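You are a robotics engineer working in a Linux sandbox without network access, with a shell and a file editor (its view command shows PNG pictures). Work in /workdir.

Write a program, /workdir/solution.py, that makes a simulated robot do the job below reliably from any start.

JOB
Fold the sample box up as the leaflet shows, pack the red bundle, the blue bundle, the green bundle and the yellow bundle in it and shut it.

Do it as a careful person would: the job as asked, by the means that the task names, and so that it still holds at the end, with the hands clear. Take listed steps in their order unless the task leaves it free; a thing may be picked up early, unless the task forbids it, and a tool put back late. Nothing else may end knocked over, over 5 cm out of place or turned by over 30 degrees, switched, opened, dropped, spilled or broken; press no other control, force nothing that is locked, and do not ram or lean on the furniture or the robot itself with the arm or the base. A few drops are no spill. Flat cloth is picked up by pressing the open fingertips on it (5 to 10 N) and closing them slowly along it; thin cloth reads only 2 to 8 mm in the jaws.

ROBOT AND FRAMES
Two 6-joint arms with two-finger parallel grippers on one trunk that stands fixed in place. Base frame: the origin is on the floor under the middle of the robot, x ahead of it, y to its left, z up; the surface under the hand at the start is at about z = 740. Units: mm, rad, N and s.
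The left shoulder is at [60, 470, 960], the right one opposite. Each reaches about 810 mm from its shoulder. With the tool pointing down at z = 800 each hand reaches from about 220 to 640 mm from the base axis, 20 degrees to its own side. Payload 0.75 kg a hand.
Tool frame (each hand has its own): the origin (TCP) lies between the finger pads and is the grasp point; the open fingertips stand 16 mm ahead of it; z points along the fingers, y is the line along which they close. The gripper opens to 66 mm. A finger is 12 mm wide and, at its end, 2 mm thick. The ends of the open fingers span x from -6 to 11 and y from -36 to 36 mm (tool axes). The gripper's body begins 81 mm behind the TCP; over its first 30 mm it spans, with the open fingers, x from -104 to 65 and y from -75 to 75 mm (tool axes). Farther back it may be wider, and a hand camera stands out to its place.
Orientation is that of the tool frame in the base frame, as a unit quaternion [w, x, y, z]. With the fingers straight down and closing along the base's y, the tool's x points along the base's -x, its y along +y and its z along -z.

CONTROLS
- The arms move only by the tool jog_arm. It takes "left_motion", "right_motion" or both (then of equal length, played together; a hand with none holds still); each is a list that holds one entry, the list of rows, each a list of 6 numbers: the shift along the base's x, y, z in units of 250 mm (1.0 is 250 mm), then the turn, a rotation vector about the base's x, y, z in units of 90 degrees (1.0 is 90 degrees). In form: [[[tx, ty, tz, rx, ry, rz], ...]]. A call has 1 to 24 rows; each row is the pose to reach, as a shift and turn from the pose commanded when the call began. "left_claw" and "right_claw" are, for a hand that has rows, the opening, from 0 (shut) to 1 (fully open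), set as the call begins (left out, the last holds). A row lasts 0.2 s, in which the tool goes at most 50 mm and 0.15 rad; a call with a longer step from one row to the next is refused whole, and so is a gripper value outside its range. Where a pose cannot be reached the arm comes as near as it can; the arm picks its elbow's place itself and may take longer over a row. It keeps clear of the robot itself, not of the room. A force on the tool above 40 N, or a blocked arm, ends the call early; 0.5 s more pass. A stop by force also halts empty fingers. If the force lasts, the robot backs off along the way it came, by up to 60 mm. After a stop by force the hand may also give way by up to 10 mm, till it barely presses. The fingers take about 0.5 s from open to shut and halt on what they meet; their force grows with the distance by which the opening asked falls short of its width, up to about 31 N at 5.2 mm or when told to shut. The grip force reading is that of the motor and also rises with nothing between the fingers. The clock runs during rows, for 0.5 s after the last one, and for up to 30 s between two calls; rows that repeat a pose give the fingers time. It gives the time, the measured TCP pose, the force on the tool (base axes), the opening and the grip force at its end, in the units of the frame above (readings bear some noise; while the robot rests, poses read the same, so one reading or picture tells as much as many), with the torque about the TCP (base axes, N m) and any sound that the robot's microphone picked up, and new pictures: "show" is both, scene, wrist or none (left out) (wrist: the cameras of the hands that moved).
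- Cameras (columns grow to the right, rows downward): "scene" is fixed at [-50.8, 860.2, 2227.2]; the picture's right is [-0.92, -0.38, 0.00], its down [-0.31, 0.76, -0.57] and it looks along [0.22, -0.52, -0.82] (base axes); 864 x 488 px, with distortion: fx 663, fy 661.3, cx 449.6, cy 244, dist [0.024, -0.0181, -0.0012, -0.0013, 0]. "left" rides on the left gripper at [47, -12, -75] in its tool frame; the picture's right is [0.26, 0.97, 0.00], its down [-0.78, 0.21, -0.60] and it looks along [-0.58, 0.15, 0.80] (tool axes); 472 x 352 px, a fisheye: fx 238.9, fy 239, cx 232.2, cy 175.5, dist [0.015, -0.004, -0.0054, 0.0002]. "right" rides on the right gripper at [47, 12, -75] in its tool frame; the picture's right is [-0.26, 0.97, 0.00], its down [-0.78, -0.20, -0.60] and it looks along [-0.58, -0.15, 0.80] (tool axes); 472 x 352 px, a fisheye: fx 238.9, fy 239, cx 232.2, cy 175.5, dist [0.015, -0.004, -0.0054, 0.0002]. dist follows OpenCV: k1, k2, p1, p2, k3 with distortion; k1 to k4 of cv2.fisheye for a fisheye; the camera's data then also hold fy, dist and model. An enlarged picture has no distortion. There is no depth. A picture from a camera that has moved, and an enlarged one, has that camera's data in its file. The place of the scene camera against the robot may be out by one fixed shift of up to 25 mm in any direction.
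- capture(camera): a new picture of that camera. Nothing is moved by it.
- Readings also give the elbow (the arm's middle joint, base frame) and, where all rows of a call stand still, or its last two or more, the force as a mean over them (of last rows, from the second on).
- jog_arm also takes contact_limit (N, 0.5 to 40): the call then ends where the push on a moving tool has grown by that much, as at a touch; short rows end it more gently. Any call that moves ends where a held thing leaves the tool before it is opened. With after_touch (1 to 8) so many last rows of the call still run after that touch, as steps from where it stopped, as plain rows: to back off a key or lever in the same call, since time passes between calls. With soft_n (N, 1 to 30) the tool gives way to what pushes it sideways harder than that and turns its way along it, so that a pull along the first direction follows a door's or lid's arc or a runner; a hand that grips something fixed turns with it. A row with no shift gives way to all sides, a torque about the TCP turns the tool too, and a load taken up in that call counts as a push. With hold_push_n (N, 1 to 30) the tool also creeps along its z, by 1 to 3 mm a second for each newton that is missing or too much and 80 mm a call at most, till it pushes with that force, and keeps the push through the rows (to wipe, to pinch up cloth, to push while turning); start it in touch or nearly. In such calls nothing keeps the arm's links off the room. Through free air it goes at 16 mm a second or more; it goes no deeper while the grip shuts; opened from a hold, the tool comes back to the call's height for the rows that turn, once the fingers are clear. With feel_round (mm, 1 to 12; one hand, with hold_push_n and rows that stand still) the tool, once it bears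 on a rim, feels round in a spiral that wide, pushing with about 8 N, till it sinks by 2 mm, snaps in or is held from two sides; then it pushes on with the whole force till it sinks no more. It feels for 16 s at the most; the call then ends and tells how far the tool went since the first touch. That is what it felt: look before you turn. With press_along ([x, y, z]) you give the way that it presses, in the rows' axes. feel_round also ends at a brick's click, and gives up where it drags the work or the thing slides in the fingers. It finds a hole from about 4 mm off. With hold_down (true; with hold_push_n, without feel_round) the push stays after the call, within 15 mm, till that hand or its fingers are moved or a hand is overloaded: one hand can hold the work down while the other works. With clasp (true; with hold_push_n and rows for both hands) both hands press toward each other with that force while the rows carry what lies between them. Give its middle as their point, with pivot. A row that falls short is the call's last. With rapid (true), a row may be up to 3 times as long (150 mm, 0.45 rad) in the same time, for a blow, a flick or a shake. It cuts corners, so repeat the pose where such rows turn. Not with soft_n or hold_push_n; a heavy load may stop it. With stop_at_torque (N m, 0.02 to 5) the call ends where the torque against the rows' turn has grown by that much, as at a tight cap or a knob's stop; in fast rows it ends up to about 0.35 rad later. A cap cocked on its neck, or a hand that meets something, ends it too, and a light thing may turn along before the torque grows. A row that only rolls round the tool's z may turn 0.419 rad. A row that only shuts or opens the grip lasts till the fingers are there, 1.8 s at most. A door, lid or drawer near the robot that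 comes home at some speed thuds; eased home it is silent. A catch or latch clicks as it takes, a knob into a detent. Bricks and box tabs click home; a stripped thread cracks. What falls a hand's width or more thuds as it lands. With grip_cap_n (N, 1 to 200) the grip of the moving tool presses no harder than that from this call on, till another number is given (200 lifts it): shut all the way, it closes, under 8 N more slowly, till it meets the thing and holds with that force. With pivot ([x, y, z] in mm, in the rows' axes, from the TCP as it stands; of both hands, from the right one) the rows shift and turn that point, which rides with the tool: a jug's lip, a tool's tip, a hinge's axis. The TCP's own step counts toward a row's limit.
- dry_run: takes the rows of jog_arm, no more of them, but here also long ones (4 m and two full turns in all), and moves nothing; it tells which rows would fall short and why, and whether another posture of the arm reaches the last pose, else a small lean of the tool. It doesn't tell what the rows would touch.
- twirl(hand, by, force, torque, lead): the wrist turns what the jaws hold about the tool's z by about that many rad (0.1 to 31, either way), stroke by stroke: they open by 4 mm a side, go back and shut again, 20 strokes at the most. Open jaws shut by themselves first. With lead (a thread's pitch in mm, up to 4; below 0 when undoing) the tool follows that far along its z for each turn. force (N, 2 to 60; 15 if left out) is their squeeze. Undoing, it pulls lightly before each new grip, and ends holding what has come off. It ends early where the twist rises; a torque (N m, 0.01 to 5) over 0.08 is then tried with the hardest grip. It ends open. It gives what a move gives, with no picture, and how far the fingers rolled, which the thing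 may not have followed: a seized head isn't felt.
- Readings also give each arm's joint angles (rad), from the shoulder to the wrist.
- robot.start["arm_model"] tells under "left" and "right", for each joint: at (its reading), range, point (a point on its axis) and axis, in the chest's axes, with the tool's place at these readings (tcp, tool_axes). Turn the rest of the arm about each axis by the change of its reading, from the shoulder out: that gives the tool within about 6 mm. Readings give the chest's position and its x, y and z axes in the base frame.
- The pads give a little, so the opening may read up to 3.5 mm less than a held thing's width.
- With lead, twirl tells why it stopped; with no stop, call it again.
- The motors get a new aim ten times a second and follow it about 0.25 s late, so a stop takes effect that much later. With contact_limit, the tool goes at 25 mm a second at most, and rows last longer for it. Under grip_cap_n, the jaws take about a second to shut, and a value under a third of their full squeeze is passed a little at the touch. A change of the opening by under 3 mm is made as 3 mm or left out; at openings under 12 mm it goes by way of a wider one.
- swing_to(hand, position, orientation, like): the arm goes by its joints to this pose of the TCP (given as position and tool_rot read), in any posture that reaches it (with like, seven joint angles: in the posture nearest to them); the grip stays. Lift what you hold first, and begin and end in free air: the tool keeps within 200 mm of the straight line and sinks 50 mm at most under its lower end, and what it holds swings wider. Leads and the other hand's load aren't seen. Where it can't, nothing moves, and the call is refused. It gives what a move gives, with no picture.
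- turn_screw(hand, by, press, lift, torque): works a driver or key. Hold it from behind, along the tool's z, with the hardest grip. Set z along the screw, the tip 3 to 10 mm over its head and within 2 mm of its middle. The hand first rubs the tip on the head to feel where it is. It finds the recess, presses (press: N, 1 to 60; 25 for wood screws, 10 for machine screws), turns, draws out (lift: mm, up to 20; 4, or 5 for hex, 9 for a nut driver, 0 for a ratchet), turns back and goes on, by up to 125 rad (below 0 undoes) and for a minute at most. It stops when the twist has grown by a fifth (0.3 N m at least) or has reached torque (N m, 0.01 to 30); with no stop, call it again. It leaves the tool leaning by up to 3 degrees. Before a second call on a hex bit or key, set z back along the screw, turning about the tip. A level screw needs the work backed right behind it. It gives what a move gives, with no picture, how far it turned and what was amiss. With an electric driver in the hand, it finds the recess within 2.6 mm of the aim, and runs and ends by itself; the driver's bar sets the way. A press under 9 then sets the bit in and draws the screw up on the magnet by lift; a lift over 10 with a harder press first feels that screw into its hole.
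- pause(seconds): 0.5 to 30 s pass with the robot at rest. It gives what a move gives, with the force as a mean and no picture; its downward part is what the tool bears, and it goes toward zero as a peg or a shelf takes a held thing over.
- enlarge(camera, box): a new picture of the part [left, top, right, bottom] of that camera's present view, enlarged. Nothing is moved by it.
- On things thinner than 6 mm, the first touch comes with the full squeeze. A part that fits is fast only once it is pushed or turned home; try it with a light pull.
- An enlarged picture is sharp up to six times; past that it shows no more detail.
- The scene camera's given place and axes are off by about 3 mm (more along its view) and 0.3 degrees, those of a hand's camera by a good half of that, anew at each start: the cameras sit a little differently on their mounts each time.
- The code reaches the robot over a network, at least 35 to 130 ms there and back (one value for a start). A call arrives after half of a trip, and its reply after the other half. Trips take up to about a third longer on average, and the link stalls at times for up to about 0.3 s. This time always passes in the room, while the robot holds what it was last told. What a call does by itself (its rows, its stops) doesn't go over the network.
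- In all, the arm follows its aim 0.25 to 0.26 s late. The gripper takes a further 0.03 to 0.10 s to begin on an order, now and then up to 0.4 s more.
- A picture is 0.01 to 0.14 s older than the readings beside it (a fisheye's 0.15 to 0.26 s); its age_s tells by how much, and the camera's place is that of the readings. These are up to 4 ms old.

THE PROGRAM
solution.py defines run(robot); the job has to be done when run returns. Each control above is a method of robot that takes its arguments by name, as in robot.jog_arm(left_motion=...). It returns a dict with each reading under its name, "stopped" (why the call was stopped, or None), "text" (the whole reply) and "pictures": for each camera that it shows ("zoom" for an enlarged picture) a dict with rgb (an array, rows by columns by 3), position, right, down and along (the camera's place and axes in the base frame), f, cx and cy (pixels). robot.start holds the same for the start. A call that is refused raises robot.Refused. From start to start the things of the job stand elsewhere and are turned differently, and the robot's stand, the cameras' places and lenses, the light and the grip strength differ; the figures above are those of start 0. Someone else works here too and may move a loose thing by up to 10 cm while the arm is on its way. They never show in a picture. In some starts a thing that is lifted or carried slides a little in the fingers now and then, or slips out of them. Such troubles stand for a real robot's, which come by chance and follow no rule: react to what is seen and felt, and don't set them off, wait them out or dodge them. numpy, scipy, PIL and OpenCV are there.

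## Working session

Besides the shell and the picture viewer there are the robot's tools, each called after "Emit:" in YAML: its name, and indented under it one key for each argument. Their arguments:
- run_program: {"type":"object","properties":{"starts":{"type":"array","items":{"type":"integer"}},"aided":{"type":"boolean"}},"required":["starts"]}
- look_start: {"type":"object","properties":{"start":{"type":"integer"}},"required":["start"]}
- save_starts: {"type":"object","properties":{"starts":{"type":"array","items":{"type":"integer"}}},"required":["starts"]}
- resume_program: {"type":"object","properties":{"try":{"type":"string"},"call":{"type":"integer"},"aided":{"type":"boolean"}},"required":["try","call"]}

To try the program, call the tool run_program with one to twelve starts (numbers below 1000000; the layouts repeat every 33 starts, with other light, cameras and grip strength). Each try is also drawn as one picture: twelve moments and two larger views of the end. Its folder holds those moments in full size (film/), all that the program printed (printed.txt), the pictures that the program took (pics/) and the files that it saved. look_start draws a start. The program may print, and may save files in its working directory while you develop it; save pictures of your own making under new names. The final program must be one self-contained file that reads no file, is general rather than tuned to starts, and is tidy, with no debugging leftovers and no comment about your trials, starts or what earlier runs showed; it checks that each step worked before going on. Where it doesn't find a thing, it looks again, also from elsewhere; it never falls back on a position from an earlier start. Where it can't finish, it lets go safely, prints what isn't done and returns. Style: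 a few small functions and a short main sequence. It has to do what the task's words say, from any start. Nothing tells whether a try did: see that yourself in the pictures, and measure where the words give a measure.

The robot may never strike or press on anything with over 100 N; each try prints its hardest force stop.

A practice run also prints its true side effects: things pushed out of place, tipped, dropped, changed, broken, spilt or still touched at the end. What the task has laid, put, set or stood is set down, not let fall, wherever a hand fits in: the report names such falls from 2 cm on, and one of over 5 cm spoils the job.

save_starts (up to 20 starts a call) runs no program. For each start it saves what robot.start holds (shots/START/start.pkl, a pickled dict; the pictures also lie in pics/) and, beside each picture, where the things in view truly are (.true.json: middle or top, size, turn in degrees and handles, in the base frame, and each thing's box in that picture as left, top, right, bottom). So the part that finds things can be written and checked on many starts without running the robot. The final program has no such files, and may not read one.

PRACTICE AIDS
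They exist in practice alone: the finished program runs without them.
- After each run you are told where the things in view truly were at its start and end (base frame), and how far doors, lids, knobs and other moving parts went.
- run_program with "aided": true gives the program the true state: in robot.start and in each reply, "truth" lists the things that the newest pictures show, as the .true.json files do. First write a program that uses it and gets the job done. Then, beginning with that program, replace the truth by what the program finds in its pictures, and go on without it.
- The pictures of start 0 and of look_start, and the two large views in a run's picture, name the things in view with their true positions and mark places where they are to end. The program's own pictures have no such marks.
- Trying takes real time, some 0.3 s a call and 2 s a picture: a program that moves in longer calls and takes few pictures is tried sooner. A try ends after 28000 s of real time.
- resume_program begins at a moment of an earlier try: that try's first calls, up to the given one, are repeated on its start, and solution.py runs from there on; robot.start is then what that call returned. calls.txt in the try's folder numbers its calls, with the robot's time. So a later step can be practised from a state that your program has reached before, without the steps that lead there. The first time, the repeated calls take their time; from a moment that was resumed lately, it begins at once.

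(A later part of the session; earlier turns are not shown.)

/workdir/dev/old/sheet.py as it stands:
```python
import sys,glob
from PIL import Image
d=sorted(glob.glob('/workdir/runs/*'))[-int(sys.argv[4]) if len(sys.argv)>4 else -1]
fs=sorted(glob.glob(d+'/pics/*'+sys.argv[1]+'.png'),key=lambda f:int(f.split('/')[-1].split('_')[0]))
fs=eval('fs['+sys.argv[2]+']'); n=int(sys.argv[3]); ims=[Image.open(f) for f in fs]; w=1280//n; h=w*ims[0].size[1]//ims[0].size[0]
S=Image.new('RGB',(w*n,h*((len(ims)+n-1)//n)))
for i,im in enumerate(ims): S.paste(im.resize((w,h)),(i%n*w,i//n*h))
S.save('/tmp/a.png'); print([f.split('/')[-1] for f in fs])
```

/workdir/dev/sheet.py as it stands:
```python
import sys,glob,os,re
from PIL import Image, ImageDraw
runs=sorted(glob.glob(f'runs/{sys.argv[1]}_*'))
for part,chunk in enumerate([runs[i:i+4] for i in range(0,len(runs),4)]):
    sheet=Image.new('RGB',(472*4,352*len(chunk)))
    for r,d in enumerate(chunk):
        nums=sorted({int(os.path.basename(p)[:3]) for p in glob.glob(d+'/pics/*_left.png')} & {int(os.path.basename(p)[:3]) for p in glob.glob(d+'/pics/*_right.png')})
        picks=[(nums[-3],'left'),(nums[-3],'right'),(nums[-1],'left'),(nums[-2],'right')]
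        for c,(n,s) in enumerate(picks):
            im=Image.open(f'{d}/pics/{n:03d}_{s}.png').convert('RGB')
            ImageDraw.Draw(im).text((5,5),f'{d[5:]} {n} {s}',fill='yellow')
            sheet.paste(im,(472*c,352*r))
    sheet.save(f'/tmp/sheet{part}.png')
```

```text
truly, at the end (base frame, mm): sample box wall top middle [390.0, 101.0, 791.0], turned to 88.1 degrees (shut 90.0, open 0.0); sample box lid flap middle [390.0, 93.0, 770.0], turned to 87.1 degrees (shut 90.0, open 0.0); sample box front wall middle [390.0, 104.0, 766.0], turned to 89.4 degrees (shut 90.0, open 0.0); sample box inner wall middle [390.0, 97.0, 767.0], turned to 91.1 degrees (shut 90.0, open 0.0); sample box back wall middle [387.0, -80.0, 766.0], turned to 87.5 degrees (shut 90.0, open 0.0); sample box lid middle [388.0, 5.0, 791.0], turned to 92.5 degrees (shut 90.0, open 0.0); sample box right lid wing middle [298.0, 10.0, 771.0], turned to 94.8 degrees (shut 90.0, open 0.0); sample box right side middle [292.0, 14.0, 766.0], turned to 89.9 degrees (shut 90.0, open 0.0); sample box left side middle [485.0, 11.0, 766.0], turned to 90.0 degrees (shut 90.0, open 0.0); leaflet middle [765.0, -35.0, 873.0], turned -91.0 degrees
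truly, parts that move: sample box wall top turns from 90 (shut) to 0 (open) degrees: -0 at the start, -0.2 to 97.7 on the way, 88.1 at the end; sample box inner wall turns from 90 (shut) to 0 (open) degrees: 0 at the start, 0 to 109.8 on the way, 91.1 at the end; sample box front wall turns from 90 (shut) to 0 (open) degrees: -0 at the start, -0.1 to 90.5 on the way, 89.4 at the end; sample box right front ear turns from 90 (shut) to 0 (open) degrees: -0 at the start, -43.6 to 154.4 on the way, 89.6 at the end; sample box left front ear turns from 90 (shut) to 0 (open) degrees: -0 at the start, -71.5 to 145.5 on the way, 89.6 at the end; sample box right lid wing turns from 90 (shut) to 0 (open) degrees: 0 at the start, 0 to 163.9 on the way, 94.8 at the end; sample box right side turns from 90 (shut) to 0 (open) degrees: 0 at the start, 0 to 150.5 on the way, 89.9 at the end; sample box lid turns from 90 (shut) to 0 (open) degrees: 0 at the start, -1.4 to 92.5 on the way, 92.5 at the end
The box is folded, packed and shut.

start 1038: the program ran to its end; ended at 1033 s after 471 calls; force stops 0; side effects: none; picture: runs/079_start1038/film.png
truly, at the start (base frame, mm): sample box middle [445.0, 88.0, 741.0], turned -177.0 degrees; bundle middle [334.0, 353.0, 752.0], turned 47.0 degrees; sample box inside top [446.0, 87.0, 743.0], turned -177.0 degrees; bundle middle [533.0, 362.0, 752.0], turned -76.0 degrees; bundle middle [281.0, -292.0, 752.0], turned -104.0 degrees; bundle middle [473.0, -511.0, 752.0], turned -34.0 degrees; sample box right side middle [324.0, 83.0, 741.0], turned to 0.0 degrees (shut 90.0, open 0.0); sample box right front ear middle [319.0, 200.0, 741.0], turned to -0.0 degrees (shut 90.0, open 0.0); sample box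 right back ear middle [330.0, -33.0, 741.0], turned to 0.0 degrees (shut 90.0, open 0.0); sample box right lid wing middle [345.0, -147.0, 741.0], turned to 0.0 degrees (shut 90.0, open 0.0); sample box front wall middle [440.0, 204.0, 741.0], turned to -0.0 degrees (shut 90.0, open 0.0); sample box wall top middle [439.0, 232.0, 741.0], turned to -0.0 degrees (shut 90.0, open 0.0); sample box inner wall middle [438.0, 260.0, 741.0], turned to 0.0 degrees (shut 90.0, open 0.0); sample box back wall middle [451.0, -28.0, 741.0], turned to -0.0 degrees (shut 90.0, open 0.0); sample box lid middle [456.0, -139.0, 741.0], turned to 0.0 degrees (shut 90.0, open 0.0); sample box left side middle [567.0, 94.0, 741.0], turned to 0.0 degrees (shut 90.0, open 0.0)
truly, at the end (base frame, mm): sample box wall top middle [387.0, 109.0, 791.0], turned to 89.6 degrees (shut 90.0, open 0.0); sample box lid flap middle [387.0, 100.0, 770.0], turned to 87.2 degrees (shut 90.0, open 0.0); sample box front wall middle [387.0, 112.0, 766.0], turned to 89.4 degrees (shut 90.0, open 0.0); sample box back wall middle [388.0, -73.0, 766.0], turned to 87.6 degrees (shut 90.0, open 0.0); sample box inner wall middle [387.0, 105.0, 766.0], turned to 89.6 degrees (shut 90.0, open 0.0); sample box lid middle [388.0, 13.0, 790.0], turned to 92.5 degrees (shut 90.0, open 0.0); sample box right lid wing middle [298.0, 16.0, 771.0], turned to 96.2 degrees (shut 90.0, open 0.0); sample box right side middle [292.0, 20.0, 766.0], turned to 91.5 degrees (shut 90.0, open 0.0); sample box left side middle [484.0, 21.0, 766.0], turned to 90.0 degrees (shut 90.0, open 0.0); leaflet middle [770.0, -53.0, 873.0], turned -83.0 degrees
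truly, parts that move: sample box right side turns from 90 (shut) to 0 (open) degrees: 0 at the start, 0 to 158 on the way, 91.5 at the end; sample box right front ear turns from 90 (shut) to 0 (open) degrees: -0 at the start, -69.2 to 154 on the way, 89.6 at the end; sample box right back ear turns from 90 (shut) to 0 (open) degrees: 0 at the start, -69.1 to 163.7 on the way, 92 at the end; sample box right lid wing turns from 90 (shut) to 0 (open) degrees: 0 at the start, 0 to 165.8 on the way, 96.2 at the end; sample box front wall turns from 90 (shut) to 0 (open) degrees: -0 at the start, -0.1 to 90.5 on the way, 89.4 at the end; sample box wall top turns from 90 (shut) to 0 (open) degrees: -0 at the start, -0.1 to 98 on the way, 89.6 at the end; sample box inner wall turns from 90 (shut) to 0 (open) degrees: 0 at the start, 0 to 109.7 on the way, 89.6 at the end; sample box back wall turns from 90 (shut) to 0 (open) degrees: -0 at the start, -0.1 to 90.5 on the way, 87.6 at the end
The box is folded, packed and shut.

start 1039: the program ran to its end; ended at 1143 s after 487 calls; force stops 0; side effects: none; picture: runs/079_start1039/film.png
truly, at the start (base frame, mm): sample box middle [357.0, -1.0, 741.0], turned 173.0 degrees; bundle middle [456.0, 282.0, 752.0], turned 6.0 degrees; sample box inside top [357.0, -3.0, 743.0], turned 173.0 degrees; bundle middle [563.0, 359.0, 752.0], turned -4.0 degrees; bundle middle [479.0, -374.0, 752.0], turned 104.0 degrees; bundle middle [644.0, -287.0, 752.0], turned 0.0 degrees; sample box back wall middle [342.0, -116.0, 741.0], turned to -0.0 degrees (shut 90.0, open 0.0); sample box left back ear middle [462.0, -131.0, 741.0], turned to 0.0 degrees (shut 90.0, open 0.0); sample box lid middle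 [328.0, -226.0, 741.0], turned to 0.0 degrees (shut 90.0, open 0.0); sample box inner wall middle [380.0, 169.0, 741.0], turned to 0.0 degrees (shut 90.0, open 0.0); sample box wall top middle [376.0, 142.0, 741.0], turned to -0.0 degrees (shut 90.0, open 0.0); sample box left lid wing middle [438.0, -244.0, 741.0], turned to 0.0 degrees (shut 90.0, open 0.0); sample box front wall middle [372.0, 114.0, 741.0], turned to -0.0 degrees (shut 90.0, open 0.0); sample box right front ear middle [253.0, 131.0, 741.0], turned to -0.0 degrees (shut 90.0, open 0.0); sample box left side middle [478.0, -17.0, 741.0], turned to 0.0 degrees (shut 90.0, open 0.0); sample box left front ear middle [493.0, 100.0, 741.0], turned to -0.0 degrees (shut 90.0, open 0.0)
truly, at the end (base frame, mm): sample box wall top middle [387.0, 98.0, 791.0], turned to 88.1 degrees (shut 90.0, open 0.0); sample box lid flap middle [387.0, 90.0, 770.0], turned to 87.2 degrees (shut 90.0, open 0.0); sample box front wall middle [387.0, 102.0, 766.0], turned to 89.4 degrees (shut 90.0, open 0.0); sample box back wall middle [385.0, -83.0, 766.0], turned to 87.6 degrees (shut 90.0, open 0.0); sample box inner wall middle [387.0, 94.0, 767.0], turned to 91.0 degrees (shut 90.0, open 0.0); sample box lid middle [386.0, 3.0, 790.0], turned to 92.5 degrees (shut 90.0, open 0.0); sample box right lid wing middle [296.0, 7.0, 771.0], turned to 94.0 degrees (shut 90.0, open 0.0); sample box right side middle [290.0, 11.0, 766.0], turned to 91.2 degrees (shut 90.0, open 0.0); sample box left side middle [483.0, 9.0, 766.0], turned to 90.0 degrees (shut 90.0, open 0.0); leaflet middle [743.0, 63.0, 873.0], turned -95.0 degrees
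truly, parts that move: sample box back wall turns from 90 (shut) to 0 (open) degrees: -0 at the start, -0 to 90.6 on the way, 87.6 at the end; sample box left back ear turns from 90 (shut) to 0 (open) degrees: 0 at the start, -76.5 to 161.1 on the way, 91.3 at the end; sample box lid turns from 90 (shut) to 0 (open) degrees: 0 at the start, -1.1 to 92.5 on the way, 92.5 at the end; sample box inner wall turns from 90 (shut) to 0 (open) degrees: 0 at the start, 0 to 109.6 on the way, 91 at the end; sample box wall top turns from 90 (shut) to 0 (open) degrees: -0 at the start, -0 to 97.6 on the way, 88.1 at the end; sample box left lid wing turns from 90 (shut) to 0 (open) degrees: 0 at the start, 0 to 167.7 on the way, 97.4 at the end; sample box front wall turns from 90 (shut) to 0 (open) degrees: -0 at the start, -0.1 to 90.5 on the way, 89.4 at the end; sample box right front ear turns from 90 (shut) to 0 (open) degrees: -0 at the start, -59.7 to 154.1 on the way, 89.6 at the end
The box is folded, packed and shut.

start 1040: the program ran to its end; ended at 1035 s after 464 calls; force stops 0; side effects: none; picture: runs/079_start1040/film.png
truly, at the start (base frame, mm): sample box middle [410.0, 38.0, 741.0], turned 152.0 degrees; bundle middle [511.0, 314.0, 752.0], turned 123.0 degrees; sample box inside top [409.0, 36.0, 743.0], turned 152.0 degrees; bundle middle [422.0, 459.0, 752.0], turned 119.0 degrees; bundle middle [549.0, -257.0, 752.0], turned 105.0 degrees; bundle middle [276.0, -407.0, 752.0], turned -131.0 degrees; sample box right front ear middle [358.0, 198.0, 741.0], turned to -0.0 degrees (shut 90.0, open 0.0); sample box front wall middle [464.0, 141.0, 741.0], turned to -0.0 degrees (shut 90.0, open 0.0); sample box wall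 top middle [478.0, 165.0, 741.0], turned to -0.0 degrees (shut 90.0, open 0.0); sample box right side middle [303.0, 95.0, 741.0], turned to 0.0 degrees (shut 90.0, open 0.0); sample box inner wall middle [490.0, 190.0, 741.0], turned to 0.0 degrees (shut 90.0, open 0.0); sample box lid middle [304.0, -163.0, 741.0], turned to 0.0 degrees (shut 90.0, open 0.0); sample box right lid wing middle [204.0, -114.0, 741.0], turned to 0.0 degrees (shut 90.0, open 0.0); sample box back wall middle [356.0, -65.0, 741.0], turned to -0.0 degrees (shut 90.0, open 0.0); sample box right back ear middle [249.0, -8.0, 741.0], turned to 0.0 degrees (shut 90.0, open 0.0); sample box lid flap middle [254.0, -257.0, 741.0], turned to 0.0 degrees (shut 90.0, open 0.0)
truly, at the end (base frame, mm): sample box wall top middle [389.0, 101.0, 791.0], turned to 88.6 degrees (shut 90.0, open 0.0); sample box lid flap middle [389.0, 93.0, 770.0], turned to 87.2 degrees (shut 90.0, open 0.0); sample box front wall middle [389.0, 104.0, 766.0], turned to 89.4 degrees (shut 90.0, open 0.0); sample box inner wall middle [389.0, 97.0, 767.0], turned to 90.6 degrees (shut 90.0, open 0.0); sample box back wall middle [389.0, -80.0, 766.0], turned to 87.5 degrees (shut 90.0, open 0.0); sample box lid middle [389.0, 5.0, 790.0], turned to 92.5 degrees (shut 90.0, open 0.0); sample box right side middle [292.0, 12.0, 766.0], turned to 89.9 degrees (shut 90.0, open 0.0); sample box left side middle [485.0, 12.0, 766.0], turned to 90.0 degrees (shut 90.0, open 0.0); leaflet middle [749.0, -6.0, 873.0], turned -89.0 degrees
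truly, parts that move: sample box right front ear turns from 90 (shut) to 0 (open) degrees: -0 at the start, -47.6 to 151.7 on the way, 89.6 at the end; sample box front wall turns from 90 (shut) to 0 (open) degrees: -0 at the start, -0.1 to 90.5 on the way, 89.4 at the end; sample box wall top turns from 90 (shut) to 0 (open) degrees: -0 at the start, -0.2 to 97.7 on the way, 88.6 at the end; sample box right side turns from 90 (shut) to 0 (open) degrees: 0 at the start, 0 to 151.7 on the way, 89.9 at the end; sample box inner wall turns from 90 (shut) to 0 (open) degrees: 0 at the start, 0 to 108.5 on the way, 90.6 at the end; sample box lid turns from 90 (shut) to 0 (open) degrees: 0 at the start, -1.2 to 92.5 on the way, 92.5 at the end; sample box right lid wing turns from 90 (shut) to 0 (open) degrees: 0 at the start, 0 to 160.3 on the way, 92.9 at the end; sample box back wall turns from 90 (shut) to 0 (open) degrees: -0 at the start, -0 to 90.5 on the way, 87.5 at the end
The box is folded, packed and shut.

start 1041: the program ran to its end; ended at 1065 s after 479 calls; force stops 0; side effects: none; picture: runs/079_start1041/film.png
truly, at the start (base frame, mm): sample box middle [402.0, 22.0, 741.0], turned 149.0 degrees; bundle middle [410.0, 334.0, 752.0], turned -164.0 degrees; sample box inside top [401.0, 20.0, 743.0], turned 149.0 degrees; bundle middle [600.0, 423.0, 752.0], turned -94.0 degrees; bundle middle [438.0, -405.0, 752.0], turned 52.0 degrees; bundle middle [546.0, -251.0, 752.0], turned 82.0 degrees; sample box back wall middle [342.0, -78.0, 741.0], turned to -0.0 degrees (shut 90.0, open 0.0); sample box lid middle [284.0, -173.0, 741.0], turned to -0.0 degrees (shut 90.0, open 0.0); sample box left lid wing middle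 [378.0, -233.0, 741.0], turned to 0.0 degrees (shut 90.0, open 0.0); sample box left back ear middle [445.0, -140.0, 741.0], turned to 0.0 degrees (shut 90.0, open 0.0); sample box right lid wing middle [187.0, -118.0, 741.0], turned to 0.0 degrees (shut 90.0, open 0.0); sample box right back ear middle [238.0, -15.0, 741.0], turned to 0.0 degrees (shut 90.0, open 0.0); sample box lid flap middle [229.0, -264.0, 741.0], turned to 0.0 degrees (shut 90.0, open 0.0); sample box right front ear middle [359.0, 185.0, 741.0], turned to -0.0 degrees (shut 90.0, open 0.0); sample box left side middle [505.0, -41.0, 741.0], turned to 0.0 degrees (shut 90.0, open 0.0); sample box right side middle [298.0, 84.0, 741.0], turned to 0.0 degrees (shut 90.0, open 0.0)
truly, at the end (base frame, mm): sample box wall top middle [394.0, 101.0, 791.0], turned to 88.4 degrees (shut 90.0, open 0.0); sample box lid flap middle [394.0, 92.0, 771.0], turned to 87.1 degrees (shut 90.0, open 0.0); sample box front wall middle [394.0, 104.0, 766.0], turned to 89.4 degrees (shut 90.0, open 0.0); sample box inner wall middle [394.0, 97.0, 767.0], turned to 90.7 degrees (shut 90.0, open 0.0); sample box back wall middle [393.0, -81.0, 766.0], turned to 87.4 degrees (shut 90.0, open 0.0); sample box lid middle [394.0, 5.0, 791.0], turned to 92.5 degrees (shut 90.0, open 0.0); sample box right lid wing middle [304.0, 8.0, 772.0], turned to 96.0 degrees (shut 90.0, open 0.0); sample box right side middle [297.0, 12.0, 766.0], turned to 90.3 degrees (shut 90.0, open 0.0); sample box left side middle [490.0, 12.0, 766.0], turned to 90.0 degrees (shut 90.0, open 0.0); leaflet middle [743.0, 11.0, 873.0], turned -97.0 degrees
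truly, parts that move: sample box back wall turns from 90 (shut) to 0 (open) degrees: -0 at the start, -0 to 90.5 on the way, 87.4 at the end; sample box lid turns from 90 (shut) to 0 (open) degrees: -0 at the start, -1.1 to 92.5 on the way, 92.5 at the end; sample box left lid wing turns from 90 (shut) to 0 (open) degrees: 0 at the start, 0 to 167.3 on the way, 97.1 at the end; sample box left back ear turns from 90 (shut) to 0 (open) degrees: 0 at the start, -74.9 to 158.9 on the way, 89.4 at the end; sample box right lid wing turns from 90 (shut) to 0 (open) degrees: 0 at the start, 0 to 165.9 on the way, 96 at the end; sample box right back ear turns from 90 (shut) to 0 (open) degrees: 0 at the start, -62.9 to 162.7 on the way, 89.5 at the end; sample box lid flap turns from 90 (shut) to 0 (open) degrees: 0 at the start, 0 to 110 on the way, 87.1 at the end; sample box right front ear turns from 90 (shut) to 0 (open) degrees: -0 at the start, -62.9 to 153.1 on the way, 89.6 at the end
The box is folded, packed and shut.

start 1117: the program ran to its end; ended at 1024 s after 456 calls; force stops 0; side effects: none; picture: runs/079_start1117/film.png
truly, at the start (base frame, mm): sample box middle [409.0, -71.0, 741.0], turned 31.0 degrees; bundle middle [633.0, 291.0, 752.0], turned 128.0 degrees; sample box inside top [408.0, -69.0, 743.0], turned 31.0 degrees; bundle middle [427.0, 497.0, 752.0], turned 52.0 degrees; bundle middle [392.0, -345.0, 752.0], turned -71.0 degrees; bundle middle [620.0, -361.0, 752.0], turned -169.0 degrees; sample box lid middle [293.0, 125.0, 741.0], turned to -0.0 degrees (shut 90.0, open 0.0); sample box right lid wing middle [387.0, 184.0, 741.0], turned to 0.0 degrees (shut 90.0, open 0.0); sample box left side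 middle [305.0, -133.0, 741.0], turned to 0.0 degrees (shut 90.0, open 0.0); sample box lid flap middle [239.0, 216.0, 741.0], turned to 0.0 degrees (shut 90.0, open 0.0); sample box back wall middle [350.0, 29.0, 741.0], turned to -0.0 degrees (shut 90.0, open 0.0); sample box right back ear middle [454.0, 90.0, 741.0], turned to 0.0 degrees (shut 90.0, open 0.0); sample box left lid wing middle [196.0, 71.0, 741.0], turned to 0.0 degrees (shut 90.0, open 0.0); sample box left front ear middle [365.0, -234.0, 741.0], turned to -0.0 degrees (shut 90.0, open 0.0); sample box left back ear middle [246.0, -33.0, 741.0], turned to 0.0 degrees (shut 90.0, open 0.0); sample box front wall middle [468.0, -171.0, 741.0], turned to -0.0 degrees (shut 90.0, open 0.0)
truly, at the end (base frame, mm): sample box wall top middle [384.0, -104.0, 791.0], turned to 88.0 degrees (shut 90.0, open 0.0); sample box back wall middle [383.0, 78.0, 766.0], turned to 87.5 degrees (shut 90.0, open 0.0); sample box front wall middle [384.0, -107.0, 766.0], turned to 89.4 degrees (shut 90.0, open 0.0); sample box lid flap middle [384.0, -95.0, 768.0], turned to 86.4 degrees (shut 90.0, open 0.0); sample box inner wall middle [384.0, -100.0, 767.0], turned to 91.1 degrees (shut 90.0, open 0.0); sample box lid middle [384.0, -8.0, 789.0], turned to 93.3 degrees (shut 90.0, open 0.0); sample box left lid wing middle [294.0, -12.0, 770.0], turned to 95.5 degrees (shut 90.0, open 0.0); sample box right side middle [480.0, -15.0, 766.0], turned to 90.0 degrees (shut 90.0, open 0.0); sample box left side middle [287.0, -16.0, 766.0], turned to 90.0 degrees (shut 90.0, open 0.0); leaflet middle [782.0, 13.0, 873.0], turned -92.0 degrees
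truly, parts that move: sample box lid turns from 90 (shut) to 0 (open) degrees: -0 at the start, -1.1 to 93.3 on the way, 93.3 at the end; sample box right lid wing turns from 90 (shut) to 0 (open) degrees: 0 at the start, 0 to 170.7 on the way, 99.1 at the end; sample box left side turns from 90 (shut) to 0 (open) degrees: 0 at the start, 0 to 154.8 on the way, 90 at the end; sample box lid flap turns from 90 (shut) to 0 (open) degrees: 0 at the start, 0 to 108.9 on the way, 86.4 at the end; sample box back wall turns from 90 (shut) to 0 (open) degrees: -0 at the start, -0.1 to 90.5 on the way, 87.5 at the end; sample box right back ear turns from 90 (shut) to 0 (open) degrees: 0 at the start, -73.4 to 159.4 on the way, 89.4 at the end; sample box left lid wing turns from 90 (shut) to 0 (open) degrees: 0 at the start, 0 to 164.8 on the way, 95.5 at the end; sample box left front ear turns from 90 (shut) to 0 (open) degrees: -0 at the start, -58.8 to 151.3 on the way, 89.6 at the end
The box is folded, packed and shut.
```

```bash
cd /workdir; cmp solution.py src/final.py && echo same; python3 dev/sheet.py 079; ls -la /tmp/sheet*.png
```

```text
same
-rw-r--r-- 1 agent agent 3615697 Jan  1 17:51 /tmp/sheet0.png
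-rw-r--r-- 1 agent agent 3789418 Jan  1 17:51 /tmp/sheet1.png
-rw-r--r-- 1 agent agent 3756908 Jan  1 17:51 /tmp/sheet2.png
```

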